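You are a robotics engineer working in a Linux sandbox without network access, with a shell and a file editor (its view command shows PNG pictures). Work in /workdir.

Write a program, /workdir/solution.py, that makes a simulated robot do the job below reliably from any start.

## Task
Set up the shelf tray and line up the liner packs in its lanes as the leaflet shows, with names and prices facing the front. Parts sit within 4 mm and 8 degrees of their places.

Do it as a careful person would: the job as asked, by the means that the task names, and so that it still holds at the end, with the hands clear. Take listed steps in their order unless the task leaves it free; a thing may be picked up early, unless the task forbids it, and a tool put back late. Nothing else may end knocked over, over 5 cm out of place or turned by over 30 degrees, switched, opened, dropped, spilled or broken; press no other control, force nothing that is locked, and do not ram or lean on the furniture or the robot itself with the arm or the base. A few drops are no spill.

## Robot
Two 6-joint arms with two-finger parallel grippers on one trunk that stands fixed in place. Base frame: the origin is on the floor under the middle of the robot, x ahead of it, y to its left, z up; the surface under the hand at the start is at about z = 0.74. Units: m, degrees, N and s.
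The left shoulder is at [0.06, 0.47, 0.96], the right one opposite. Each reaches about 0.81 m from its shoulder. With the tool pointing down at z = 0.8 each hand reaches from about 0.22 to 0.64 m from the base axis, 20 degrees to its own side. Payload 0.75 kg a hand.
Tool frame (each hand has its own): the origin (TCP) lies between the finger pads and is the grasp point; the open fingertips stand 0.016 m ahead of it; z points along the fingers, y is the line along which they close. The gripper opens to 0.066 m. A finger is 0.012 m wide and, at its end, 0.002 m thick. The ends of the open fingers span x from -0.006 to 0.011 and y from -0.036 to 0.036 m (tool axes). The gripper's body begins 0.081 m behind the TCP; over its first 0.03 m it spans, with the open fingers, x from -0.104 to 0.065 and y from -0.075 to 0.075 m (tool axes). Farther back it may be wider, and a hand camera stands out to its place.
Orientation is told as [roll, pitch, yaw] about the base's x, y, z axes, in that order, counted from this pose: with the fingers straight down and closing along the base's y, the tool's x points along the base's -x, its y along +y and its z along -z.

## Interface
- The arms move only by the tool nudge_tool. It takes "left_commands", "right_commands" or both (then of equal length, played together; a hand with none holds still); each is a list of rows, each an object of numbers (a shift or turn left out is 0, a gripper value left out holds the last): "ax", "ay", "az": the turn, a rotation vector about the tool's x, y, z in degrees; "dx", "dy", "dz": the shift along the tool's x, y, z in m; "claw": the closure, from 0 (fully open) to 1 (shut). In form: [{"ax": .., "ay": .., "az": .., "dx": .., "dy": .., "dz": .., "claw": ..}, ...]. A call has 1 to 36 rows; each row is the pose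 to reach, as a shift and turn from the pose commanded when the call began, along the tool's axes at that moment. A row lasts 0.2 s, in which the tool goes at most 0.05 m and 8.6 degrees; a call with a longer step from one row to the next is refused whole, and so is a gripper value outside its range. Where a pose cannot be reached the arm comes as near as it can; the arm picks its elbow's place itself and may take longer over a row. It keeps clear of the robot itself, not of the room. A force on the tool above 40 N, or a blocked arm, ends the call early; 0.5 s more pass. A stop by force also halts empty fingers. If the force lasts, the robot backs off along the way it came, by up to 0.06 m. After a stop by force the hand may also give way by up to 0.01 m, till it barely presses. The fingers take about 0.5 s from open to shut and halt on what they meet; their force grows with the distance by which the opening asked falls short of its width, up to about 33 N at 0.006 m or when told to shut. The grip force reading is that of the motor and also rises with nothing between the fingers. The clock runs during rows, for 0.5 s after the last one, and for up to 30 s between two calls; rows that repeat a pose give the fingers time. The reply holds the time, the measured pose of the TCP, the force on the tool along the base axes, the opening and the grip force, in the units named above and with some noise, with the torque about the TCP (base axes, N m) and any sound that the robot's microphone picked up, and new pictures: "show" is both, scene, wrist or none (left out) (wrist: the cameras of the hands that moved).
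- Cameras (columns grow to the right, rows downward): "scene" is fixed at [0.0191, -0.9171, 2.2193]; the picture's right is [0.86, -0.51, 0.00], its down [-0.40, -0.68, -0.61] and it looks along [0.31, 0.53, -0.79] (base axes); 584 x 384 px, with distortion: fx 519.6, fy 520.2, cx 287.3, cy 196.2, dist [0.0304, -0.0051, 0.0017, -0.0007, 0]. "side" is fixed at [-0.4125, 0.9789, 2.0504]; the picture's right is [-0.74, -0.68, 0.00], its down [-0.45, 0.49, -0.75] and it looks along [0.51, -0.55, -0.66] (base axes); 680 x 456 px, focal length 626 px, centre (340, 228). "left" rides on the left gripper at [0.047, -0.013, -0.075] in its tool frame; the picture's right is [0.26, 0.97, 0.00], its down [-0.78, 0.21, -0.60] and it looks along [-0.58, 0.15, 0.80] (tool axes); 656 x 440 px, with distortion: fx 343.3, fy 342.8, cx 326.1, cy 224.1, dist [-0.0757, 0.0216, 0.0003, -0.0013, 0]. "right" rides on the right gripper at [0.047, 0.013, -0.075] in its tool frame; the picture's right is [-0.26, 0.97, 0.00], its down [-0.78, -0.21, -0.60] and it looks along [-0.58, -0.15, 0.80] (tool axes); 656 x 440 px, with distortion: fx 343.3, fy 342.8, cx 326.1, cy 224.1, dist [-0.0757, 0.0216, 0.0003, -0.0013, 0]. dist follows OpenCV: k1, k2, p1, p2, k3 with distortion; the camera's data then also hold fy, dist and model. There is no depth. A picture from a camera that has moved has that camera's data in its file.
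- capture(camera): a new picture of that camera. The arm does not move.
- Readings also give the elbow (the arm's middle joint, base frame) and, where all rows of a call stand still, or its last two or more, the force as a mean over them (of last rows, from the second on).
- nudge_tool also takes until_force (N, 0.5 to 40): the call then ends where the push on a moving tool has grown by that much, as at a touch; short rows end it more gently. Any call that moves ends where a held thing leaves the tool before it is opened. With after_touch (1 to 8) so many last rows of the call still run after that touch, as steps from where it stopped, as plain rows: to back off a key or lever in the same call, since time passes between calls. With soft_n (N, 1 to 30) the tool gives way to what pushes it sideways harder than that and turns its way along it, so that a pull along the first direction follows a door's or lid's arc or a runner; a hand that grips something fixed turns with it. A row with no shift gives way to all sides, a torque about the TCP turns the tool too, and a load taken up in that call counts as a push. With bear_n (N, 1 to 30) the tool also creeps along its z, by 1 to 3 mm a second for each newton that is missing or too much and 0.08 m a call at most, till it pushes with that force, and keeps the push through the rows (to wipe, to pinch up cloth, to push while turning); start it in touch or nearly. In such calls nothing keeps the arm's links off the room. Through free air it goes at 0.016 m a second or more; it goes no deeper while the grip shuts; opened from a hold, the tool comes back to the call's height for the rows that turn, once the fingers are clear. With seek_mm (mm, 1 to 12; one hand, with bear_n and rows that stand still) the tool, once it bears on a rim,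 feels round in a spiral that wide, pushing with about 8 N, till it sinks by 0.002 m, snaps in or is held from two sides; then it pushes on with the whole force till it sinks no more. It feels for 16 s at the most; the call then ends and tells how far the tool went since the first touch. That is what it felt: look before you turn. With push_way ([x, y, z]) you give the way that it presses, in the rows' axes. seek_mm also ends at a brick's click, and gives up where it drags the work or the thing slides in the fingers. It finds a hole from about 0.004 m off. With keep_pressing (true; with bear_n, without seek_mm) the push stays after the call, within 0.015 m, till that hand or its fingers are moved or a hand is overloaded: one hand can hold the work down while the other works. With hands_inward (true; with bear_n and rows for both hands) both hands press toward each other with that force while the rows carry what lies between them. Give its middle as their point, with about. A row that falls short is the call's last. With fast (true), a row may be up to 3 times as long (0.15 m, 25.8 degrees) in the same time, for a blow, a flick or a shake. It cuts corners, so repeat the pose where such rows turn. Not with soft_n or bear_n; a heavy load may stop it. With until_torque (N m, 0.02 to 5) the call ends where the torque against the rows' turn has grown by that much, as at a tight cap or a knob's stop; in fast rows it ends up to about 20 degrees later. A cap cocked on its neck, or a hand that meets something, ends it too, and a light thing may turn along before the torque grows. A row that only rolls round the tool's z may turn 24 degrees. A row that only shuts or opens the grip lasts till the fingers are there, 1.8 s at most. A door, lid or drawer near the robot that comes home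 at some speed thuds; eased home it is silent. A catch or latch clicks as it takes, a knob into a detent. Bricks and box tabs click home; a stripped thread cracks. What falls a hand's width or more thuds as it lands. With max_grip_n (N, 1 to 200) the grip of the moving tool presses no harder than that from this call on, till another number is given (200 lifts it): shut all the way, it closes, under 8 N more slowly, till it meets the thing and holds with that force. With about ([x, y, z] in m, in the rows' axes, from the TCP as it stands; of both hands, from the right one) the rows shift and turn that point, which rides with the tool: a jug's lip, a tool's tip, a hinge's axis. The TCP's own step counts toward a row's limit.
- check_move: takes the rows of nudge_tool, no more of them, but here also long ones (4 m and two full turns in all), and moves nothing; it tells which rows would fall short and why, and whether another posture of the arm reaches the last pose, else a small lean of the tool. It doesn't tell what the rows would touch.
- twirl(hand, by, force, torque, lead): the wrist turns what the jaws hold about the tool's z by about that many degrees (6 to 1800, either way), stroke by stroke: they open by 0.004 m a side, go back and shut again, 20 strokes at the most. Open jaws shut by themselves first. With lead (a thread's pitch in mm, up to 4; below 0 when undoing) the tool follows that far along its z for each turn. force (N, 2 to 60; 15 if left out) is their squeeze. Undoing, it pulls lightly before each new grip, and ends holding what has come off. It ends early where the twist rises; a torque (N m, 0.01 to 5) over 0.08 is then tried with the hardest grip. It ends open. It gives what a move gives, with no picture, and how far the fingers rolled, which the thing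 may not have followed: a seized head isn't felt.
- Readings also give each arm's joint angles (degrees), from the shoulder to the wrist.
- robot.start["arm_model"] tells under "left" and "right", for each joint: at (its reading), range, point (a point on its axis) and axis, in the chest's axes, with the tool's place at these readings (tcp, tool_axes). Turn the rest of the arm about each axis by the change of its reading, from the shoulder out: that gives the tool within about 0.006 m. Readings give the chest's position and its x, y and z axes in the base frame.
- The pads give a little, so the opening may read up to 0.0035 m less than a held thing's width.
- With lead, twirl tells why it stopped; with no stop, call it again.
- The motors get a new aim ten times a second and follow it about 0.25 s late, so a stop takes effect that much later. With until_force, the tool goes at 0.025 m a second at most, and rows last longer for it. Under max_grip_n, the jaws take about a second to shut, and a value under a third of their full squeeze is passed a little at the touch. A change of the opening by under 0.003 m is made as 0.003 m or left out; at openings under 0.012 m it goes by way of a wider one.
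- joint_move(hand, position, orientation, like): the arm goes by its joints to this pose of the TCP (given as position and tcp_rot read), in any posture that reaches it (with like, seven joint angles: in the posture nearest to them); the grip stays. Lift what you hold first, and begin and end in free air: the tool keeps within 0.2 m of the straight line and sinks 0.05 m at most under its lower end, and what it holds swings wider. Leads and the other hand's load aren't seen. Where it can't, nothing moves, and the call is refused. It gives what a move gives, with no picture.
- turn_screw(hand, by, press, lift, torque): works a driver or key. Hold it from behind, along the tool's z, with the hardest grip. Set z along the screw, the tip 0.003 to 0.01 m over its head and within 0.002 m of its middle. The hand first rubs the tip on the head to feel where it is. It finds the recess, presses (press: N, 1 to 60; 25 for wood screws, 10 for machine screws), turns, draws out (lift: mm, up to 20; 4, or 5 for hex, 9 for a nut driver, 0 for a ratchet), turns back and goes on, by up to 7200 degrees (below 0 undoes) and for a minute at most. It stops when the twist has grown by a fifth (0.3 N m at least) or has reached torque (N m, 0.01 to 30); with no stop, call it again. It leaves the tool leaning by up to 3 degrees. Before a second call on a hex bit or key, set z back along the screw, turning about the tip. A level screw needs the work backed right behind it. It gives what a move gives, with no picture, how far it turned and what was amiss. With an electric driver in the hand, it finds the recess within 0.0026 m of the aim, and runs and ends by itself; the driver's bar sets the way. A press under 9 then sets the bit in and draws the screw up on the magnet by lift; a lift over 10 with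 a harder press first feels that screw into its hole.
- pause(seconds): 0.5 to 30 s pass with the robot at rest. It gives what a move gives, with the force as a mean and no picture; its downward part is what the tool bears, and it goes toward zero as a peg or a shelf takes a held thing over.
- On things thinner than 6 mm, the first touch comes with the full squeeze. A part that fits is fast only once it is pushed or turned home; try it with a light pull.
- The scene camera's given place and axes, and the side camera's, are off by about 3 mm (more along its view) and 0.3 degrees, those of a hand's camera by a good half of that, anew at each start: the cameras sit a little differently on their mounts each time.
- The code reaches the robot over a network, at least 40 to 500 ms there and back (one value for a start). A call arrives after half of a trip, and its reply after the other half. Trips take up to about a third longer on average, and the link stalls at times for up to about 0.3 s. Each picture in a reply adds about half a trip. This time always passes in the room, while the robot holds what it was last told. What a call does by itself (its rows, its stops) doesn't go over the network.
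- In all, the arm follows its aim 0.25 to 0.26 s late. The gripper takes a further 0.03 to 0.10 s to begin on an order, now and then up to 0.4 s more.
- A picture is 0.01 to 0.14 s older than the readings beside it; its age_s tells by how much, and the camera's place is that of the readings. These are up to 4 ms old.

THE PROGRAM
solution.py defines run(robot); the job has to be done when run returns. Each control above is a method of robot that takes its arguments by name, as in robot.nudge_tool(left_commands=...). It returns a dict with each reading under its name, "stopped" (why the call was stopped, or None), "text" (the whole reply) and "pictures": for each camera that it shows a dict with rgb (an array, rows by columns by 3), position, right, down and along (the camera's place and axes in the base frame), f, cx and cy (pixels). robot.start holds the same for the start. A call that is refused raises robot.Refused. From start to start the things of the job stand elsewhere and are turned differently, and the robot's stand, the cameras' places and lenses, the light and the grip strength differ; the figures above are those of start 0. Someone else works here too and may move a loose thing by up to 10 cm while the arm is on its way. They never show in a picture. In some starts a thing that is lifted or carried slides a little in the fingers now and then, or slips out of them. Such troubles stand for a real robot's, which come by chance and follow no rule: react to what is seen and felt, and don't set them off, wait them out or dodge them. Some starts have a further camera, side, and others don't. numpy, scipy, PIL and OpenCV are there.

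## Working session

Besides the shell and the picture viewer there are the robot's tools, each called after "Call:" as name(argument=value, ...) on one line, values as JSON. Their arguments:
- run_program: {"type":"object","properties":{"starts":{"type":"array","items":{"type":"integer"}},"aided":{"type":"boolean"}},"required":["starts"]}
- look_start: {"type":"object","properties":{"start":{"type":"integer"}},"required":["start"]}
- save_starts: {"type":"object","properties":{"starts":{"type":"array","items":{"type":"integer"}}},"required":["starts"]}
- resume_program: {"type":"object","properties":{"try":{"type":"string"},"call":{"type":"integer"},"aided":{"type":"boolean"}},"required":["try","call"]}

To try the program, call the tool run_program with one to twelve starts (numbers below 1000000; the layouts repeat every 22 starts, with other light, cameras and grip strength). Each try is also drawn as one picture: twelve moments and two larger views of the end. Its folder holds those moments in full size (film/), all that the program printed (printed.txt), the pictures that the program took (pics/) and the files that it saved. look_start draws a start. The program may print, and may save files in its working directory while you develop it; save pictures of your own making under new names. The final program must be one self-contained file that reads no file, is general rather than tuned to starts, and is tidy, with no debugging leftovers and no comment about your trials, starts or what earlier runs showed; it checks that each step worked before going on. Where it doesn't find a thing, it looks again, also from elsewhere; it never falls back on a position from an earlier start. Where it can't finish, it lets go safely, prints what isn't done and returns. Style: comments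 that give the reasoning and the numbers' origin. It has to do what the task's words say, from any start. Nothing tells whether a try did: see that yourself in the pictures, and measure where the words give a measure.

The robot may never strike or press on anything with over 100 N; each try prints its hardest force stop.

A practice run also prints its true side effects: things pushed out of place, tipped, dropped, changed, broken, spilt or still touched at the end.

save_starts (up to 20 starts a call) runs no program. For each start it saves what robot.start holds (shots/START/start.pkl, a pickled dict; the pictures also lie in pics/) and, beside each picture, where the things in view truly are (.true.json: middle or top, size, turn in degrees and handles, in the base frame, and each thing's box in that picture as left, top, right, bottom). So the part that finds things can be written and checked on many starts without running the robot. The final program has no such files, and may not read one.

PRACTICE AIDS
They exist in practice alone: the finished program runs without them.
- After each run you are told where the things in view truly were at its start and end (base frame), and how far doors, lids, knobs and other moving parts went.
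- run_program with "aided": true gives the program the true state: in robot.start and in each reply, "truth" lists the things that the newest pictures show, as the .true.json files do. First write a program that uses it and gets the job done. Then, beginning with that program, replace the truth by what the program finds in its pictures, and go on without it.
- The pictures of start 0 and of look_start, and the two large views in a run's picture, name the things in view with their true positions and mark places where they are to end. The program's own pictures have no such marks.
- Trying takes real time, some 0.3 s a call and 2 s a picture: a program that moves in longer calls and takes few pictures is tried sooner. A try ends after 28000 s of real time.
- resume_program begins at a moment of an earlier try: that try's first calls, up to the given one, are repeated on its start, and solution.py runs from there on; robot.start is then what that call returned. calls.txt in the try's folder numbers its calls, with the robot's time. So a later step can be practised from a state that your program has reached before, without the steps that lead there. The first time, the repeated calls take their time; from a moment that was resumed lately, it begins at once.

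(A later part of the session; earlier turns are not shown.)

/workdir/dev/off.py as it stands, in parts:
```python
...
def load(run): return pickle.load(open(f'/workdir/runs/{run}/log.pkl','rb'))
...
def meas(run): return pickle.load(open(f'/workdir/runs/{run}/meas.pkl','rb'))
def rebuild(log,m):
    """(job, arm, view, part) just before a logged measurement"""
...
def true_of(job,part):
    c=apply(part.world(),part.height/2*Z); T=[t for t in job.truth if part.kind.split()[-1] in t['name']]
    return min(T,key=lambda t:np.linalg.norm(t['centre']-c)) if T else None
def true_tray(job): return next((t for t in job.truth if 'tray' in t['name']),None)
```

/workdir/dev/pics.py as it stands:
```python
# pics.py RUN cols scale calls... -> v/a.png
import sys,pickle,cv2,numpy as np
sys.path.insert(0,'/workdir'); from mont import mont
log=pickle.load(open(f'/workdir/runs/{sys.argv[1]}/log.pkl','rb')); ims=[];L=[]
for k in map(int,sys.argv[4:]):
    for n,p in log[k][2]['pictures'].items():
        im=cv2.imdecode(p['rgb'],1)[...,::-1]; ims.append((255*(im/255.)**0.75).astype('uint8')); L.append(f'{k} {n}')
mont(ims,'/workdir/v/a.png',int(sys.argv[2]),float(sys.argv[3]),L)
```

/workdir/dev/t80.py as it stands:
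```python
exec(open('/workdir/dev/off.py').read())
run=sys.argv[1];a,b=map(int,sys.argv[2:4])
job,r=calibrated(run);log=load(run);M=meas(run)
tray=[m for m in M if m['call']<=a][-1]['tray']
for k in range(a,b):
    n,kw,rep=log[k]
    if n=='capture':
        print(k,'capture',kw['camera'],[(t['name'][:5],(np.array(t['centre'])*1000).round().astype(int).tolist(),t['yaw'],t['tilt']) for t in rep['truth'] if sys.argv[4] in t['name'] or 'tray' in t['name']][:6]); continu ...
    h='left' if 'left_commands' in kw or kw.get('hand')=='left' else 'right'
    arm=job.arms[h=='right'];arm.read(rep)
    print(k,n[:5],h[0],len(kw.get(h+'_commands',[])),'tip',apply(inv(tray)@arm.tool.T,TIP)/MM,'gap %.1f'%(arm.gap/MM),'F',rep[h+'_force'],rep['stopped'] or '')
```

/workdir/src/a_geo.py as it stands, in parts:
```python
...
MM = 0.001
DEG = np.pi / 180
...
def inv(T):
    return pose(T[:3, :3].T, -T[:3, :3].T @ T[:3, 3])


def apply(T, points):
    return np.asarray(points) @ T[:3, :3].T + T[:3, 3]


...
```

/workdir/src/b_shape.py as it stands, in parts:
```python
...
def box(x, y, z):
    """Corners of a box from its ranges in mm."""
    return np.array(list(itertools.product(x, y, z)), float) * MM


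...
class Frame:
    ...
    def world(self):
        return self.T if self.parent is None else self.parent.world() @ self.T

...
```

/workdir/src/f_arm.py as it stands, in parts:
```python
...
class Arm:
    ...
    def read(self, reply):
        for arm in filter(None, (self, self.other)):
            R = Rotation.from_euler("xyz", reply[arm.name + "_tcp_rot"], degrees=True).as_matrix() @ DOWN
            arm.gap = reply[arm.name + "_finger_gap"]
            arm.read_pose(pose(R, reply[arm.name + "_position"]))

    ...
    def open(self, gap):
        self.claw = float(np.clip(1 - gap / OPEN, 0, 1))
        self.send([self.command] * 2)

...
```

```bash
cd /workdir && python3 dev/t80.py 037_start22 245 297 "divider" | sed -E "s/\('lane ', \[5[89][0-9], -[12][0-9][0-9], 769\], -90.0, 0\),? ?//g; s/\('lane ', \[4[0-9][0-9], 1[0-9][0-9], 775\], -?90.0, 0\),? ?//g" | cut -c1-200
```

```text
245 nudge r 8 tip [  83.5 -162.    44.2] gap 1.8 F [1.6, 1.4, -0.4] 
246 nudge r 9 tip [  83.4 -162.2  109.7] gap 1.8 F [4.3, 1.4, -2.0] 
247 nudge r 14 tip [-64.2   0.  118.4] gap 1.8 F [-7.7, -19.1, -4.2] 
248 nudge r 8 tip [-66.6   0.8  66.2] gap 1.8 F [-4.3, -9.3, -0.7] 
249 nudge l 2 tip [-132.4  447.2  268.4] gap 66.0 F [-2.2, 0.3, -3.3] 
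250 nudge l 28 tip [ 50.8  91.  204.7] gap 66.0 F [-10.8, 4.0, -4.2] 
251 capture left [('lane ', [437, 54, 798], -89.0, 3), ('shelf', [431, 51, 757], -90.0, 0)]
252 nudge r 7 tip [-66.6  -2.1  50.1] gap 1.8 F [-6.2, -14.3, -3.2] 
253 nudge r 5 tip [-66.4  -1.7  50.1] gap 1.8 F [1.7, 8.3, -2.9] 
254 nudge r 5 tip [-65.6  -2.5  51.6] gap 1.8 F [-0.4, -2.2, -2.3] 
255 nudge r 5 tip [-64.4  -2.1  52.6] gap 1.8 F [3.4, 9.4, -1.9] 
256 nudge r 5 tip [-64.1  -2.9  52.2] gap 1.8 F [3.4, 10.4, -0.6] 
257 nudge r 10 tip [-64.2  -0.7  40.6] gap 1.8 F [-0.5, 2.2, 6.5] 
258 capture left [('lane ', [440, 51, 775], -90.0, 0), ('shelf', [431, 51, 757], -90.0, 0)]
259 nudge r 6 tip [-63.4  -4.4  55.5] gap 1.8 F [-5.1, -8.2, -3.2] 
260 nudge r 5 tip [-63.1  -3.8  54. ] gap 1.8 F [-4.9, -16.1, -3.3] 
261 nudge r 5 tip [-63.5  -3.6  52.9] gap 1.8 F [-0.1, 0.9, -1.5] 
262 nudge r 5 tip [-63.4  -3.6  53.1] gap 1.8 F [-0.2, 0.1, -1.2] 
263 nudge r 5 tip [-63.6  -3.9  52.6] gap 1.8 F [3.5, 9.7, -1.0] 
264 nudge r 10 tip [-64.1  -0.5  40.6] gap 1.8 F [-10.4, -20.6, 3.3] 
265 capture left [('lane ', [440, 51, 775], -90.0, 1), ('shelf', [431, 51, 757], -90.0, 0)]
266 nudge r 6 tip [-62.3  -5.1  54.8] gap 1.8 F [5.9, 12.9, -2.0] 
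267 nudge r 5 tip [-63.   -5.   52.5] gap 1.8 F [-0.9, -2.9, -3.9] 
268 nudge r 5 tip [-63.2  -5.   52.7] gap 1.8 F [-0.6, -3.2, -1.8] 
269 nudge r 5 tip [-63.3  -4.9  52.8] gap 1.8 F [0.3, 0.0, -2.5] 
270 nudge r 5 tip [-63.3  -4.9  53. ] gap 1.8 F [0.5, 0.9, -2.5] 
271 nudge r 11 tip [-64.1  -0.9  40.4] gap 1.8 F [-2.7, -3.0, 5.3] 
272 capture left [('lane ', [440, 51, 775], -90.0, 1), ('shelf', [431, 51, 757], -90.0, 0)]
273 nudge r 6 tip [-64.1  -2.8  56.7] gap 1.8 F [-4.2, -10.3, -2.8] 
274 nudge r 5 tip [-63.5  -2.4  70. ] gap 1.8 F [4.4, 9.9, -2.4] 
275 nudge l 6 tip [ 52.6  90.8 202.8] gap 66.0 F [-2.8, 0.2, -2.4] 
276 capture left [('lane ', [439, 50, 800], -89.0, 3), ('shelf', [431, 51, 757], -90.0, 0)]
277 nudge r 7 tip [-63.4  -5.8  52. ] gap 1.8 F [-4.6, -13.7, -1.7] 
278 nudge r 5 tip [-63.5  -4.1  52.9] gap 1.8 F [6.4, 17.7, -1.6] 
279 nudge r 5 tip [-63.6  -5.6  52.5] gap 1.8 F [1.1, 1.9, -2.8] 
280 nudge r 5 tip [-63.7  -4.9  53.2] gap 1.8 F [-3.6, -8.0, -1.9] 
281 nudge r 11 tip [-64.1  -0.3  41.3] gap 1.8 F [-1.4, -0.8, 6.1] 
282 capture left [('lane ', [440, 51, 776], -90.0, 1), ('shelf', [431, 51, 757], -90.0, 0)]
283 nudge r 6 tip [-63.3  -3.1  57.8] gap 1.8 F [6.7, 14.9, -1.7] 
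284 nudge r 5 tip [-64.2  -6.8  51.3] gap 1.8 F [-4.7, -13.6, -1.5] 
285 nudge r 5 tip [-63.9  -6.4  50.9] gap 1.8 F [5.5, 15.5, -1.9] 
286 nudge r 5 tip [-64.   -6.3  51. ] gap 1.8 F [-1.0, -0.9, -1.7] 
287 nudge r 5 tip [-63.5  -5.6  52.1] gap 1.8 F [-2.0, -6.6, -2.8] 
288 nudge r 5 tip [-63.4  -4.9  53. ] gap 1.8 F [4.1, 11.3, -0.4] 
289 nudge r 11 tip [-61.4  -4.7  43.3] gap 2.0 F [-13.6, -31.0, 7.6] 
290 capture left [('lane ', [443, 47, 782], -89.0, 4), ('shelf', [431, 51, 757], -90.0, 0)]
291 nudge r 6 tip [-63.5  -2.7  59.1] gap 1.8 F [-4.7, -14.6, -2.3] 
292 nudge r 5 tip [-65.2  -2.4  52. ] gap 1.8 F [-3.2, -7.7, -3.3] 
293 nudge r 5 tip [-64.7  -2.5  52.6] gap 1.8 F [-3.4, -7.5, -3.5] 
294 nudge r 10 tip [-65.   -0.7  40.5] gap 2.0 F [-3.7, -5.1, 7.2] 
295 capture left [('lane ', [439, 51, 775], -90.0, 2), ('shelf', [431, 51, 757], -90.0, 0)]
296 nudge r 6 tip [-62.9  -1.4  57.5] gap 1.8 F [2.5, 4.1, -1.7] 
```

```bash
cd /workdir && cat > dev/t87.py <<'EOF'
exec(open('/workdir/dev/off.py').read())
run=sys.argv[1];a,b=map(int,sys.argv[2:4])
log=load(run);M=meas(run)
for m in M:
    if not a<=m['call']<=b or m['part'] is None: continue
    job,arm,view,part=rebuild(log,m)
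    before=part.world(); ends=box((-0.5,0.5),(0,),(0,))*part.length/MM
    f=lambda T,tray: ' '.join(str(e) for e in apply(inv(tray)@T,ends)/MM)+' lean %.1f'%(np.arcsin((inv(tray)@T)[2,1])/DEG)
    t=true_of(job,part); tr=true_tray(job)
    print(m['call'],m['ok'],'before',f(before,job.tray.T),'| after',f(m['T'],m['tray']),'| true',(np.array(t['centre'])-tr['centre'])/MM+(0,0,9) if tr else '',t['yaw'],t['tilt'])
EOF
python3 dev/t87.py 037_start44 235 290; echo; python3 dev/t87.py 037_start22 246 340; python3 dev/pics.py 037_start22 2 1.0 251 258 272 295
```

```text
240 True before [-113.4    0.7   45.7] [131.6   0.4  45.8] lean 0.3 | after [-114.9    0.7   45.5] [130.1   0.   44.2] lean -0.2 | true [ 9.  1. 66.] -90.0 1
243 True before [-114.3    0.2    8.1] [130.7   1.3  10.4] lean -0.0 | after [-113.5   -0.1    5.1] [131.3   0.4  15. ] lean -1.0 | true [ 9.  1. 32.] -89.0 3
248 True before [-115.     0.1    7.5] [130.    0.5   8.7] lean 0.1 | after [-114.3    0.1    5.2] [130.6  -0.2  13.8] lean -0.1 | true [ 9.  1. 32.] -89.0 2
254 True before [-115.4   -0.1    7.8] [129.6   0.2   8.2] lean 0.0 | after [-114.8   -0.2    4.9] [130.1  -0.3  12.9] lean -0.3 | true [ 9.  1. 31.] -90.0 2
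258 True before [-114.9    0.5   40.3] [130.1   0.7  39.7] lean 0.1 | after [-114.6    1.1   40.2] [130.4   2.1  40.6] lean 1.6 | true [ 9.  1. 62.] -89.0 2
263 True before [-115.2    0.3    7.7] [129.8   0.7   8.5] lean 0.0 | after [-114.6    0.1    5.4] [130.3  -0.8  12.7] lean -1.2 | true [ 9.  0. 31.] -90.0 2
268 True before [-113.1    0.7    8.5] [131.9   2.    9.9] lean 0.2 | after [-113.5    1.     7.5] [131.4   3.   13.7] lean 1.2 | true [10.  2. 33.] -88.0 3
275 True before [-112.6    0.4    8.7] [132.4   1.   11. ] lean 0.4 | after [-111.7   -0.     5.4] [133.1   0.6  15.7] lean -0.1 | true [11.  1. 33.] -89.0 3
281 True before [  35.5 -210.    35.7] [ 280.5 -211.8   36.2] lean 0.9 | after [  33.7 -210.4   43.6] [ 277.7 -209.2   21.1] lean 1.8 | true  -90.0 6
285 True before [  38.  -210.9   -0.3] [ 282.9 -211.1    3.6] lean 0.9 | after [  38.2 -211.2    0.6] [ 283.1 -211.1    3.4] lean 0.9 | true  -90.0 1
289 True before [  34.2 -210.9    0.7] [ 279.2 -211.9    1.4] lean 0.6 | after [  34.2 -211.1    0.8] [ 279.2 -212.5    1.5] lean 4.1 | true  -90.0 5

251 True before [-115.     2.2   43.4] [130.    1.3  43.7] lean 0.4 | after [-118.     5.2   39.8] [126.7   6.   27.7] lean 0.5 | true [ 6.  3. 50.] -89.0 3
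258 True before [-114.7    2.9   10.2] [130.3   4.3  12.7] lean 0.8 | after [-114.8    2.3   10.2] [130.2   3.7  11.6] lean -0.0 | true [ 9.  0. 27.] -90.0 0
265 True before [-114.7    2.7   10.2] [130.3   4.   11.8] lean 0.5 | after [-114.8    2.5   10.1] [130.2   3.6  11.5] lean 0.1 | true [ 9.  0. 27.] -90.0 1
272 True before [-114.5    2.6    9.7] [130.5   3.3  11.6] lean 0.9 | after [-114.8    2.5   10.2] [130.2   3.3  10.8] lean 1.0 | true [ 9.  0. 27.] -90.0 1
276 True before [-114.3    0.5   39.8] [130.7   0.6  39.8] lean 0.1 | after [-116.     1.1   41.9] [128.7   2.5  29.9] lean 1.0 | true [ 8. -1. 52.] -89.0 3
282 True before [-115.1    3.3   10.4] [129.9   4.4  11.9] lean 1.1 | after [-114.7    2.7   10.2] [130.2   3.3  13.6] lean 0.3 | true [ 9.  0. 28.] -90.0 1
290 True before [-112.3   -2.4   12.3] [132.7  -0.7  15.1] lean -0.2 | after [-110.1   -4.    10.6] [134.7  -2.3  20.7] lean -2.3 | true [12. -4. 34.] -89.0 4
295 True before [-114.8    1.5    9.7] [130.2   2.4  11.5] lean 0.4 | after [-115.4    2.3    9.7] [129.6   3.4  11.1] lean 1.4 | true [ 8.  0. 27.] -90.0 2
301 True before [  34.1 -162.1   35.1] [ 279.1 -162.2   34.9] lean 0.4 | after [  30.6 -160.7   37.9] [ 274.9 -158.7   18.8] lean 2.8 | true  -90.0 6
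305 True before [  35.7 -159.1    2.4] [ 280.7 -157.6    5.4] lean 0.9 | after [  35.7 -159.6    2.4] [ 280.7 -158.2    6.1] lean 0.4 | true  -90.0 1
309 True before [  35.3 -159.2    2.2] [ 280.2 -157.3    5.8] lean 1.0 | after [  35.3 -159.8    2. ] [ 280.3 -157.9    6.6] lean 0.3 | true  -90.0 0
313 True before [  36.3 -160.1    2.3] [ 281.2 -158.2    6.4] lean 0.9 | after [  35.9 -159.9    2. ] [ 280.9 -158.1    6.4] lean 1.1 | true  -90.0 1
317 True before [  33.8 -162.4   36.3] [ 278.8 -162.4   37.2] lean 0.3 | after [  33.9 -162.    36.7] [ 278.9 -161.2   35.9] lean 1.0 | true  -90.0 2
320 True before [  35.9 -159.7    2.3] [ 280.9 -158.7    6.3] lean 1.0 | after [  36.  -159.9    2.3] [ 280.9 -158.6    5.8] lean 0.8 | true  -90.0 1
328 True before [  35.5 -160.3    2.2] [ 280.5 -158.9    5.7] lean 0.9 | after [  35.5 -160.3    2.3] [ 280.4 -158.7    5.8] lean 1.1 | true  -90.0 1
336 True before [  35.4 -159.7    2.4] [ 280.4 -158.8    5.9] lean 0.8 | after [  35.1 -159.7    2.4] [ 280.1 -158.9    5.8] lean 0.9 | true  -90.0 1
```

View /workdir/v/a.png

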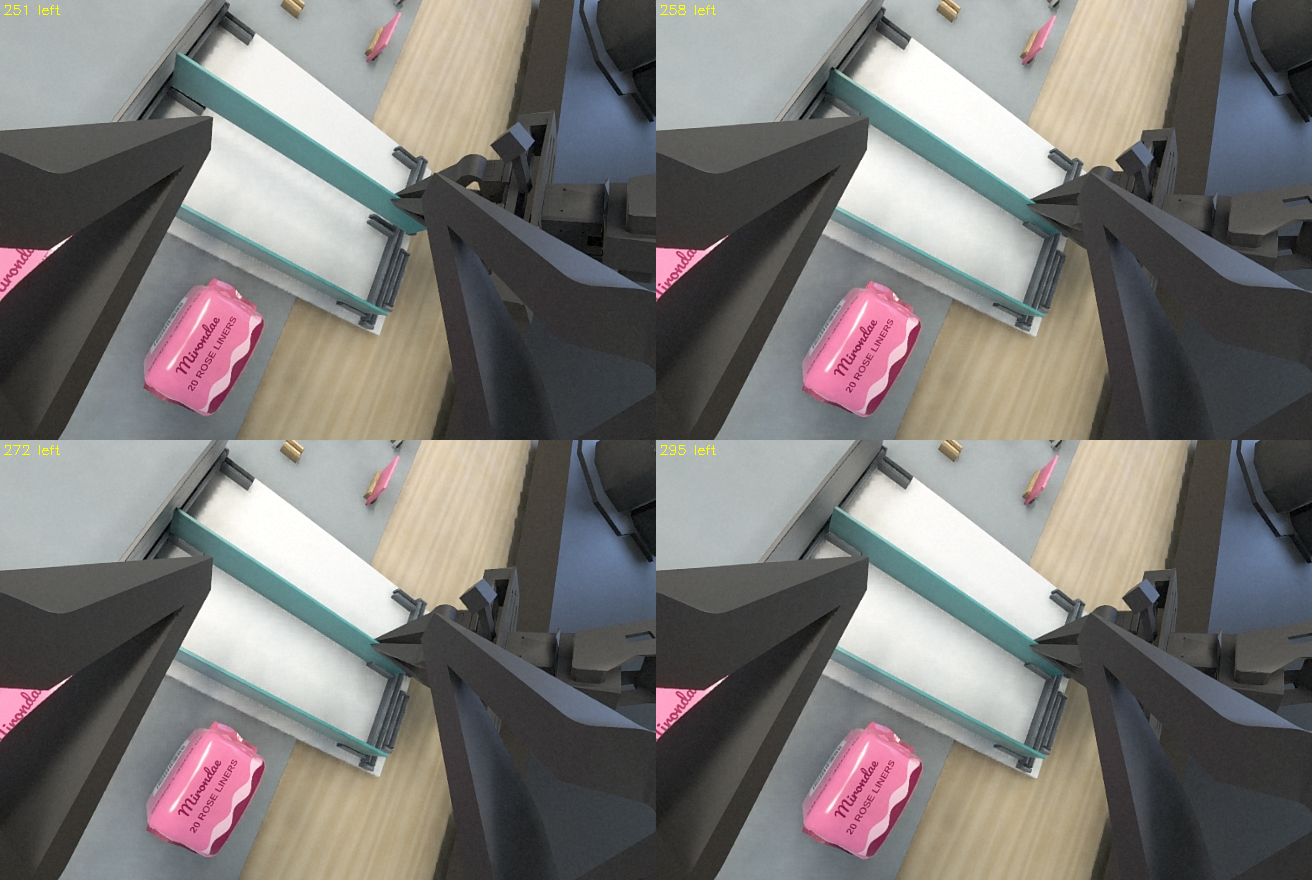

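```bash
cd /workdir && ls && wc -l src/*.py && cat mk.sh && ls runs | tail -20
```

```text
crop.py
dev
lst.py
lst2.py
mk.sh
mont.py
old
pics
runs
shots
solution.py
src
start0
v
    69 src/a_geo.py
   125 src/b_shape.py
   171 src/c_models.py
   283 src/d_fit.py
   172 src/e_find.py
   275 src/f_arm.py
   865 src/g_job.py
  1960 total
#!/bin/bash
# mk.sh 'python text defining run'
cd /workdir; cat src/[a-z]_*.py dev/harness.py > solution.py; echo "$1" >> solution.py; python3 -c "import ast;ast.parse(open('solution.py').read())"
032_start33
032_start34
032_start35
032_start36
033_start36
034_start36
035_start36
036_start33
037_start20
037_start22
037_start37
037_start38
037_start39
037_start40
037_start41
037_start42
037_start43
037_start44
037_start55
037_start77
```

```bash
cd /workdir && sed -n 1,420p src/g_job.py
```

```text
# ---------------------------------------------------------------- grips and places

PULL = 122 * MM         # brings the back slot within reach and leaves the tray's middle 45 mm inside the mat's edge
# The space over the mat and round it in which loose parts may stand, seen or not.
CROWD = Shape([(box((-270, 175), (-530, 530), (0, 66)), "film")], 1.0)
IN_STAND = spread((3, 2, 0.2), (2, 0.1, 1))
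# A plate in the tray stands on its floor, in the slot or 6 mm beside it, or else has an end up on a rail.
ON_FLOOR, ON_RAIL = spread((2, 3, 0.5), (4, 0.2, 0.7)), spread((2, 2, 5), (4, 4, 0.7))
# How far the fingers reach down a part: 20 mm as a rule, so that it stays in them if it slides a little. They are
# wedges, 2 mm thick plus 0.44 of the depth, and have 8 mm between packs, 14 behind the fence and 12 behind a ticket.
DEPTHS = {"back plate": 24 * MM, "fence": 14 * MM, "plain ticket": 14 * MM, "rose ticket": 14 * MM}
SHALLOW = 9 * MM
# How far below its place a part is aimed; the soft arm presses with about 1 N for each mm.
PRESS = {"back plate": 7 * MM, "divider": 7 * MM, "plain pack": 1.5 * MM, "rose pack": 1.5 * MM}
# How far the fingers open to let go: 4 mm at the crowded front, and 3 more for a pack, which springs back by that.
RELEASE = {"back plate": 11 * MM, "divider": 11 * MM, "plain pack": 6 * MM, "rose pack": 6 * MM}
STOP, ASIDE = 5, 8          # the costs of setting a part down on its way and of moving a neighbour, as for awkward grips
SPREAD = 34 * MM        # the fingers' opening for pushing a pack: on its flat front, and clear of the dividers
SNUG = 1.2 * MM         # not worth a push
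CREEP = 0.7 * MM        # how far the packs stay behind when the tray is pushed back under them
FIRM, GENTLE = 200, 15      # N: the full squeeze for plates; less for the soft packs


def grip(point, tilt, lean=0, flip=0):
    """The tool with its fingertips at a point, closing along y; tilt turns it about y, lean about x."""
    return pose(turn(Y, tilt) @ turn(X, lean) @ turn(Z, flip) @ DOWN, point) @ shift(*-TIP)


def grips(part, shallow=False):
    """Ways to take a part by its faces, with their costs.

    The hand tilts along the part, and holds a plate off centre, where the reach needs it. For a pack that is out
    of reach otherwise, the hand also leans across it. A fallen pack is taken near its middle, from any side and
    across either of the two sizes that the hand spans, so that tilting the hand rolls it over.
    """
    if part.rest():
        found = [shift(z=part.height / 2) @ pose(R) @ grip((0, 0, 0), tilt, 0, flip) @ shift(z=-8 * MM)
                 for R, tilt, flip in itertools.product(RESTS[:2], range(0, 360, 5), (0, 180))]
        return np.array(found), np.zeros(len(found))
    depth = SHALLOW if shallow else DEPTHS.get(part.kind, 20 * MM)
    offsets = (-0.4, -0.3, -0.15, 0, 0.15, 0.3, 0.4) if part.length > 0.1 else (0,)
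    leans = (0, -15, 15, -25, 25) if part.is_pack and not shallow else (0,)
    found = []
    for offset, tilt, lean, flip in itertools.product(offsets, range(-60, 61, 6), leans, (0, 180)):
        height = part.height - depth - part.thickness / 2 * np.sin(abs(lean) * DEG)
        found.append((grip((offset * part.length, 0, height), tilt, lean, flip), 8 * offset ** 2 + abs(lean) / 4))
    return [np.array(column) for column in zip(*found)]


def pushers(pack):
    """Ways to set both fingertips against a pack's front, halfway up; tilted, so that the wedges stay off it."""
    return np.array([flat(0, -pack.thickness / 2 - 4.5 * MM, pack.height / 2, 90) @ grip((0, 0, 0), -tilt, 0, flip)
                     for flip, least in ((0, 24), (180, 12)) for tilt in range(least, 41, 4)])


def draggers(pack):
    """Ways to set both fingertips on a pack's domed top, side by side."""
    return np.array([flat(0, 0, pack.height + 3 * MM, 90 + yaw) @ grip((0, 0, 0), -tilt, 0, flip)
                     for yaw, tilt, flip in itertools.product(range(-40, 41, 20), range(0, 49, 8), (0, 180))])


class Place(Frame):
    """Where a part belongs in the tray, and the part that is meant for it."""

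    def __init__(self, tray, kind, x, y, yaw=-90):
        super().__init__(flat(x * MM, y * MM, FLOOR * MM, yaw), tray)
        self.kind, self.part = kind, None
        # A pack is set down ahead of its place, where the fingers have room, but 4 mm short of the fence's rail.
        self.entry = shift(y=-min(12, x - PACK_X[-1] + 6) * MM * kind.endswith("pack"))
        # The fence goes in leaning forward, as its slot allows, which keeps the rear finger off the packs.
        if kind == "fence":
            self.entry = pose(turn(X, 6), 3 * MM * Z)

    def poses(self, entry=np.eye(4)):
        """Unprinted plates go in either way round."""
        printed = self.kind.endswith(("pack", "ticket"))
        return [self.world() @ entry @ flat(0, 0, 0, yaw) for yaw in ((0,) if printed else (0, 180))]

    def offset(self, part):
        """Shift and turn from the place to a part, at the height of its middle."""
        up = shift(z=part.height / 2)
        return min((difference(T @ up, part.world() @ up) for T in self.poses()), key=lambda x: abs(x[5]))

    def filled(self, shift_mm=3.4, turn_deg=7):
        """Inside the 4 mm and 8 degrees asked for by what a picture may err; a plate has to be down at both ends."""
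        if self.part is None:
            return False
        x = self.offset(self.part)
        return (np.linalg.norm(x[:2]) < shift_mm * MM and np.linalg.norm(x[3:]) < turn_deg * DEG
                and x[2] + abs(x[4]) * self.part.length / 2 < 5 * MM)

    def nearly_filled(self):
        """Whether a pack stands so near that it is lined up rather than lifted anew."""
        return self.kind.endswith("pack") and self.filled(25, 15)


def leaflet_steps(tray):
    """The places in the leaflet's order. Lanes fill from the back; the plain one is on the robot's left."""
    places = [Place(tray, "back plate", BACK_X, 0)]
    places += [Place(tray, "divider", (BACK_X + FENCE_X) / 2, y, 0) for y in (LANE, 0, -LANE)]
    lanes = (("plain", LANE / 2), ("rose", -LANE / 2))
    places += [Place(tray, name + " pack", x, y) for name, y in lanes for x in PACK_X]
    places += [Place(tray, "fence", FENCE_X, 0)]
    return places + [Place(tray, name + " ticket", TICKET_X, y) for name, y in lanes]


# Camera orientations to choose from: every direction from 42 degrees up, and every roll about it.
AIM = unit(np.array([0, -0.17, 1]))     # the clearest part of the picture, just above the fingertips
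SIGHTS = np.array([turn(Z, azimuth) @ turn(Y, 90 + elevation) @ turn(Z, roll) @ turn(X, -9.6)
                   for azimuth in range(0, 360, 20) for elevation in (84, 70, 56, 42) for roll in range(0, 360, 30)])


# ---------------------------------------------------------------- the job

class Job:
    def __init__(self, robot):
        self.robot = robot
        self.arms = [Arm(robot, "left"), Arm(robot, "right")]
        self.arms[0].other, self.arms[1].other = self.arms[::-1]
        self.tray = Frame(np.eye(4), None, tray_shape())
        self.mat = Frame(np.eye(4), self.tray, mat_shape())
        self.crowd = Frame(np.eye(4), self.mat, CROWD)
        self.parts, self.places = [], leaflet_steps(self.tray)
        self.home = None            # where the tray stood
        self.lost_at = None         # where a part was last known before it went missing
        self.searched = False       # whether it has been looked for since

    def things(self, but=None):
        """Everything that stands on the table."""
        held = [arm.held for arm in self.arms]
        return [self.tray, self.mat] + [p for p in self.parts if p is not but and p not in held]

    def scene(self, arm):
        """Everything that an arm's camera may have in view."""
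        return [self.tray, self.mat] + self.parts + arm.other.limbs()[:7]

    # ------------------------------------------------------------ going about

    def path(self, arm, goal):
        """A clear way in joint space: straight if possible, else bowed up and back by shoulder and elbow."""
        things, other = self.things() + [self.crowd], arm.other.limbs()

        def room(q):
            limbs = arm.limbs(q)
            return min(clearance(limbs, things, 12 * MM), clearance(limbs, other, 42 * MM) - 30 * MM)

        needed = min(room(arm.q), room(goal)) - 2 * MM
        for bow in ((0, 0), (-3, 0), (-6, 0), (-10, 0), (-15, 10), (-30, 25), (-45, 35), (-65, 45)):
            u = np.linspace(0, 1, int(max(np.abs(goal - arm.q).max() / 5, -bow[0] / 2)) + 3)[1:, None]
            u = (1 - np.cos(np.pi * u)) / 4 + u / 2         # eases in and out
            path = arm.q + (goal - arm.q) * u + np.sin(np.pi * u) * np.r_[0, bow, 0, 0, 0]
            path[:-1] = np.clip(path[:-1], LOW - 4, HIGH + 4)
            if all(room(q) >= needed for q in path[:-1]):
                return path
        return None

    def travel(self, arm, goal):
        """Takes an arm over the parts to these joint angles. Ends early if what it holds slips out."""
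        arm.rise()
        for _ in range(4):
            if not arm.command_known:
                arm.jump(arm.q - play(arm.side, arm.q)[0])
            path = self.path(arm, goal)
            if path is None and not self.parked(arm.other):
                self.park(arm.other)
                path = self.path(arm, goal)
            if path is None:
                break
            if arm.follow(path) or self.dropped(arm):
                return
        raise Stuck(f"the {arm.name} arm finds no way")

    def rest(self, arm):
        return solve(arm.side, pose(DOWN, (0.3, 0.5 * arm.side, 1.03)))

    def parked(self, arm):
        return np.abs(arm.q - self.rest(arm)).max() < 6

    def park(self, arm):
        if not self.parked(arm):
            self.travel(arm, self.rest(arm))

    def dropped(self, arm):
        """Notes it if the held part has left the fingers."""
        lost = arm.held is not None and (not arm.grips(arm.held.span(inv(arm.held.T))) or "left the tool" in (arm.stop or ""))
        if lost:
            self.forget(arm.held)
        return lost

    def forget(self, part):
        self.lost_at, self.searched = np.r_[part.world()[:2, 3], MAT_TOP + 35 * MM], False
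        self.parts.remove(part)
        for place in self.places:
            if place.part is part:
                place.part = None
        for arm in self.arms:
            if arm.held is part:
                arm.held = None

    # ------------------------------------------------------------ looking

    def viewpoint(self, arm, points, distance, dislike, avoid=(), keep_off=()):
        """Joint angles from which the camera sees most of the points; dislike rates the directions of sight."""
        rotations, farther = np.tile(SIGHTS, (3, 1, 1)), np.repeat((0, 0.3, 0.7), len(SIGHTS))
        sights = rotations @ AIM
        eyes = points.mean(0) - sights * distance * (1 + farther[:, None])
        tools = np.tile(np.eye(4), (len(eyes), 1, 1))
        tools[:, :3, :3], tools[:, :3, 3] = rotations, eyes
        tools = tools @ inv(arm.mount)
        cost = arm.strain(tools) + dislike(sights) + 1.4 * farther + np.abs(solve(arm.side, tools) - arm.q).max(1) / 300
        for eye in avoid:
            cost += 2 * np.exp(-((eyes - eye) ** 2).sum(1) / 0.07 ** 2)
        rotations, eyes, tools, cost = (a[cost < np.inf] for a in (rotations, eyes, tools, cost))
        other = arm.other.limbs()[:7] + list(keep_off)
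        seen = arm.lens.shows(arm.lens.pixels((points - eyes[:, None]) @ rotations))
        for k, point in enumerate(points):
            seen[:, k] &= cast(self.parts + other, point, eyes - point)[0] > 1
        for k in np.argsort(cost + 4 * (1 - seen.mean(1))):
            q = arm.joints(tools[k])
            limbs = arm.limbs(q)
            if (clearance(limbs, other + arm.other.limbs()[7:], 0.06) >= 0.06
                    and clearance(limbs, self.things() + [self.crowd], 0.03) >= 0.03):
                return q
        raise Stuck(f"the {arm.name} camera finds no viewpoint")

    def look(self, arm, *aim, **limits):
        if arm.claw:
            arm.open(OPEN)
        self.travel(arm, self.viewpoint(arm, *aim, **limits))
        return arm.view()

    def tray_points(self):
        """Places on the tray's rim and rails, whose outlines tell where it is."""
        return apply(self.tray.T, np.r_[box((-140, -70, 0, 70, 140), (-102, 102), (FLOOR,)),
                                        box((-140, -100, 120), (-50, 0, 50), (RAIL_TOP,))])

    def locate_tray(self):
        """A first estimate from whichever camera shows the tray. From here on it defines where things are."""
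        for arm in self.arms:
            arm.jump(self.rest(arm))
        for camera in ("scene", "side"):
            if camera in self.robot.start["pictures"]:
                if find_tray(View(self.robot.capture(camera=camera)["pictures"][camera]), self.tray, self.things()):
                    return
        for y, arm in itertools.product((0.1, -0.05), self.arms):
            arm.jump(solve(arm.side, pose(DOWN, (0.32, y * arm.side, 1.05))))
            found = find_tray(arm.view(), self.tray, self.things())
            arm.jump(self.rest(arm))
            if found:
                return
        raise Stuck("the tray isn't to be seen")

    def calibrate(self, arm):
        """The readings are off by up to 12 mm and 6 degrees; pictures of the tray from varied postures mend that."""
        self.park(arm.other)
        used, eyes = 0, []
        for batch in range(3):
            shots = []
            for k in range(6 if batch else 8):
                # Round the arm's side of the tray, steeply and flatly in turn.
                way = turn(Z, -arm.side * (0, 75, 30, 110)[k % 4]) @ turn(Y, (45, 80, 62)[k % 3]) @ X
                self.travel(arm, self.viewpoint(arm, self.tray_points(), 0.25, lambda s: 8 * (1 - s @ way), avoid=eyes))
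                shots.append((arm.picture(), arm.q))
                eyes.append(apply(arm.tool.T, arm.mount[:3, 3]))
            if used or arm.fit_mount([picture for picture, _ in shots]):
                used += sum(arm.learn(*shot, self.tray, self.scene(arm)) for shot in shots)
            if used >= 6:
                return
        raise Stuck(f"the {arm.name} camera doesn't make out the tray")

    def see_tray(self, view, arm):
        """Measures the tray. The farther off it is sought, the better the fit has to be, as its rails repeat."""
        return any(Fit(view, [self.tray], self.scene(arm), self.tray, spread((mm, mm, 0.4), (0.1, 0.1, degrees)), least).good
                   for mm, degrees, least in ((1, 0.3, 0.62), (5, 1.5, 0.68), (40, 5, 0.76)))

    def base_under(self, T):
        return self.tray if np.abs(apply(inv(self.tray.T), T[:3, 3])[:2] / (0.146, 0.102)).max() < 1 else self.mat

    def measure(self, view, arm, part):
        """Moves a part to where a picture shows it. Returns whether it is there."""
        scene, in_tray = self.scene(arm), self.base_under(part.world()) is self.tray
        if part.is_pack and part is arm.held:       # its print tells where its top is, but hardly how it is tilted
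            return not part.rest() and fit_print(view, part, scene, spread((2, 0.05, 2), 0.02)) > 0
        if part is arm.other.held:
            return self.measure_held(view, scene, part)
        part.level(support(scene, part.middle())[0])
        if part.is_pack and part.rest():
            return match_pack(view, part, scene, 10 * MM, 0.3, anew=False)
        if part.is_pack:
            return fit_print(view, part, scene, ON_MAT) > 0
        return any(Fit(view, [part], scene, part, prior).good for prior in ((ON_FLOOR, ON_RAIL) if in_tray else (IN_STAND,)))

    def measure_held(self, view, scene, plate):
        """A held plate can slide along the fingers and swing about the line between them."""
        for k in range(4):
            x, y, z = apply(inv(pose(plate.T[:3, :3], TIP - 4 * MM * Z)), plate.T[:3, 3])
            lever = np.eye(6)
            lever[:3, 3:] = [[0, z, -y], [-z, 0, x], [y, -x, 0]]
            fits = (Fit(view, [plate], scene, plate, lever @ spread((slide, 1.2, slide), (1.2, swing, 0.5)) @ lever.T)
                    for slide, swing in ((2, 2), (6, 10)))
            fit = next((fit for fit in fits if fit.good), None)
            if fit is None or np.linalg.norm(fit.moved[:3]) < 2 * MM:       # else the prior may have held it back
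                break
        return k > 0 or fit is not None

    def views_of(self, arm, part, keep_off=()):
        """Pictures of a part from up to three viewpoints that suit it; with the tray, if it is in or over that."""
        heights = (1,) if part.is_pack else (0.3, 1)
        marks = box((-0.5, -0.4, -0.2, 0, 0.2, 0.4, 0.5), (-0.4, 0.4), heights) * (part.length, part.thickness, part.height) / MM
        points, distance, eyes = apply(part.world(), marks), 0.18 + part.length / 3, []
        if self.base_under(part.world()) is self.tray:
            points, distance = np.r_[points, self.tray_points()], max(distance + 0.03, 0.26)

        def dislike(sights):
            # Packs from above; plates obliquely, so that both face and line show; tickets from their printed side.
            across = sights @ part.world()[:3, 1]
            across = across if part.kind.endswith("ticket") else np.abs(across)
            if part.is_pack:
                return (25 if part.rest() else 4) * (1 + sights[:, 2])
            return 16 * (across - 0.45) ** 2 + 4 * (sights[:, 2] + 0.75) ** 2

        for _ in range(3):
            view = self.look(arm, points, distance, dislike, avoid=eyes, keep_off=keep_off)
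            eyes.append(view.eye())
            yield view

    def check(self, arm, part, views=(), place=None):
        """Measures a part in these views or in new ones. A part that is in none of them is forgotten.

        A part in the tray is measured against the tray in the same picture, so that the arm's errors drop out.
        As one picture can err, it counts as off a given place only if all views say so.
        """
        expected, found = part.T, None
        for view in itertools.chain(views, self.views_of(arm, part)):
            sure = part.parent is not self.tray or self.see_tray(view, arm)
            if (sure or found is None) and self.measure(view, arm, part):
                found = part.T
                if sure and (place is None or place.filled()):
                    break
            part.T = expected
        if found is None:
            self.forget(part)
            return False
        part.T = found
        return True

    def missing(self):
        return [kind for kind in KINDS if sum(p.kind == kind for p in self.parts) < sum(p.kind == kind for p in self.places)]

    def survey(self):
        """Looks over the mat and the table round it until all parts are known; first where one went missing."""
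        beside = [(x, y * side) for x, y in ((10, 250), (60, 320), (-70, 300), (60, 200)) for side in (1, -1)]
        around = [(x, y) for x in (-200, -50, 100) for y in (-440, -300, -150, 0, 150, 300, 440)]
        spots = [apply(self.mat.world(), np.array([x, y, 35]) * MM) for x, y in beside + around]
        if self.lost_at is not None:
            spots = [self.lost_at] * 2 + sorted(spots, key=lambda s: np.linalg.norm(s - self.lost_at))
        # Things on the table match a pack's face by up to 0.4 and a pack's bare end by as little, so the first
        # round for packs takes only what is sure.
        for packs, least in ((True, 0.45), (True, 0.33), (False, None)):
            eyes = []
            for k in range(len(spots)):
                wanted = [kind for kind in self.missing() if kind.endswith("pack") == packs]
                if not wanted:
                    break
                alike = [p.middle() for p in self.parts if p.is_pack == packs]
                if k == len(beside) and alike and self.lost_at is None:     # the rest will be near their like
                    spots[k:] = sorted(spots[k:], key=lambda s: np.linalg.norm(s - np.mean(alike, 0)))
                spot = spots[k]
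                arm = self.arms[bool(spot[1] < 0)]
                # Packs show best from above; plates obliquely, from the outside and from the robot's side in turn.
                way = -Z if packs else turn(Z, -arm.side * (55, 80, 15)[k // 2 % 3]) @ turn(Y, 56) @ X
                view = self.look(arm, spot + box((-110, 0, 110), (-70, 0, 70), (0,)), 0.25 if packs else 0.3,
                                 lambda sights: 25 * (1 - sights @ way), avoid=eyes)
                eyes.append(view.eye())
                found = self.new_packs(arm, view, spot, wanted, least) if packs else find_plates(view, self.scene(arm), wanted)
                for part in found:
                    part.put(part.T, self.tray if self.base_under(part.T) is self.tray else None)
                    self.parts.append(part)
        self.searched = True

    def new_packs(self, arm, view, spot, wanted, least):
        """The packs in a view that aren't known yet. One that went missing may have fallen over."""
        found = [pack for pack in find_packs(view, self.things()[:2])
                 if all(np.linalg.norm((p.middle() - pack.middle())[:2]) > 0.04 for p in self.parts if p.is_pack)]
        if self.lost_at is None:
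            return found
        hints = (Part(kind, shift(*spot)) for kind in wanted)
        hints = found or [pack for pack in hints if match_pack(view, pack, self.things(), 0.12, 0.27)][:1]
        packs = []
        for pack in hints:      # only a look from right above tells which face is up
            view = self.look(arm, pack.middle() + box((-45, 45), (-45, 45), (25,)), 0.17, lambda s: 25 * (1 + s[:, 2]))
            scene = self.things() + packs
            if match_pack(view, pack, scene, 0.02, least) or pack in found and fit_print(view, pack, scene, ON_MAT, 0.9):
                packs.append(pack)
        return packs

    # ------------------------------------------------------------ planning

    def blockers(self, hand, part, T, room=-2 * MM):
        """What is in the way of a hand round a part at T. The fingertips need this room, or may brush a neighbour."""
        found = [thing for thing in self.things(but=part) if clearance(hand[:2], [thing], 2 * MM) <= room
                 or clearance(hand[2:4], [thing], 4 * MM) < 4 * MM or clearance(hand[4:], [thing], 6 * MM) < 6 * MM]
        return found + [part] * int(clearance(hand[4:], [Frame(T, None, part.shape)], 6 * MM) < 6 * MM)

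    def hand_at(self, arm, part, T, G):
        """The hand round a part at T, with the least opening that will do; one that leans opens wide."""
        return arm.hand(T @ G, OPEN if abs((T @ G)[2, 1]) > 0.2 else part.span(G) + 3 * MM)

    def effort(self, arm, tools):
        """The cost of working at these tool poses, with the lift from there. An upright hand is best."""
        tilt = np.arccos(np.clip(-tools[..., 2, 2], -1, 1)) / DEG
        grazing = np.maximum(-tools[..., 2, 0], 0)      # with its side of the hand down, the camera sees little
        cost = arm.strain(tools) + arm.strain(shift(z=LIFT) @ tools) + (tilt / 50) ** 2 + 1.5 * grazing
        return np.where(tilt < 66, cost, np.inf)

    def easiest(self, G, start, goal):
        """The arms and grips that reach a thing at both poses, the easiest first."""
        cost = np.array([self.effort(arm, start @ G) + self.effort(arm, goal @ G) for arm in self.arms])
```

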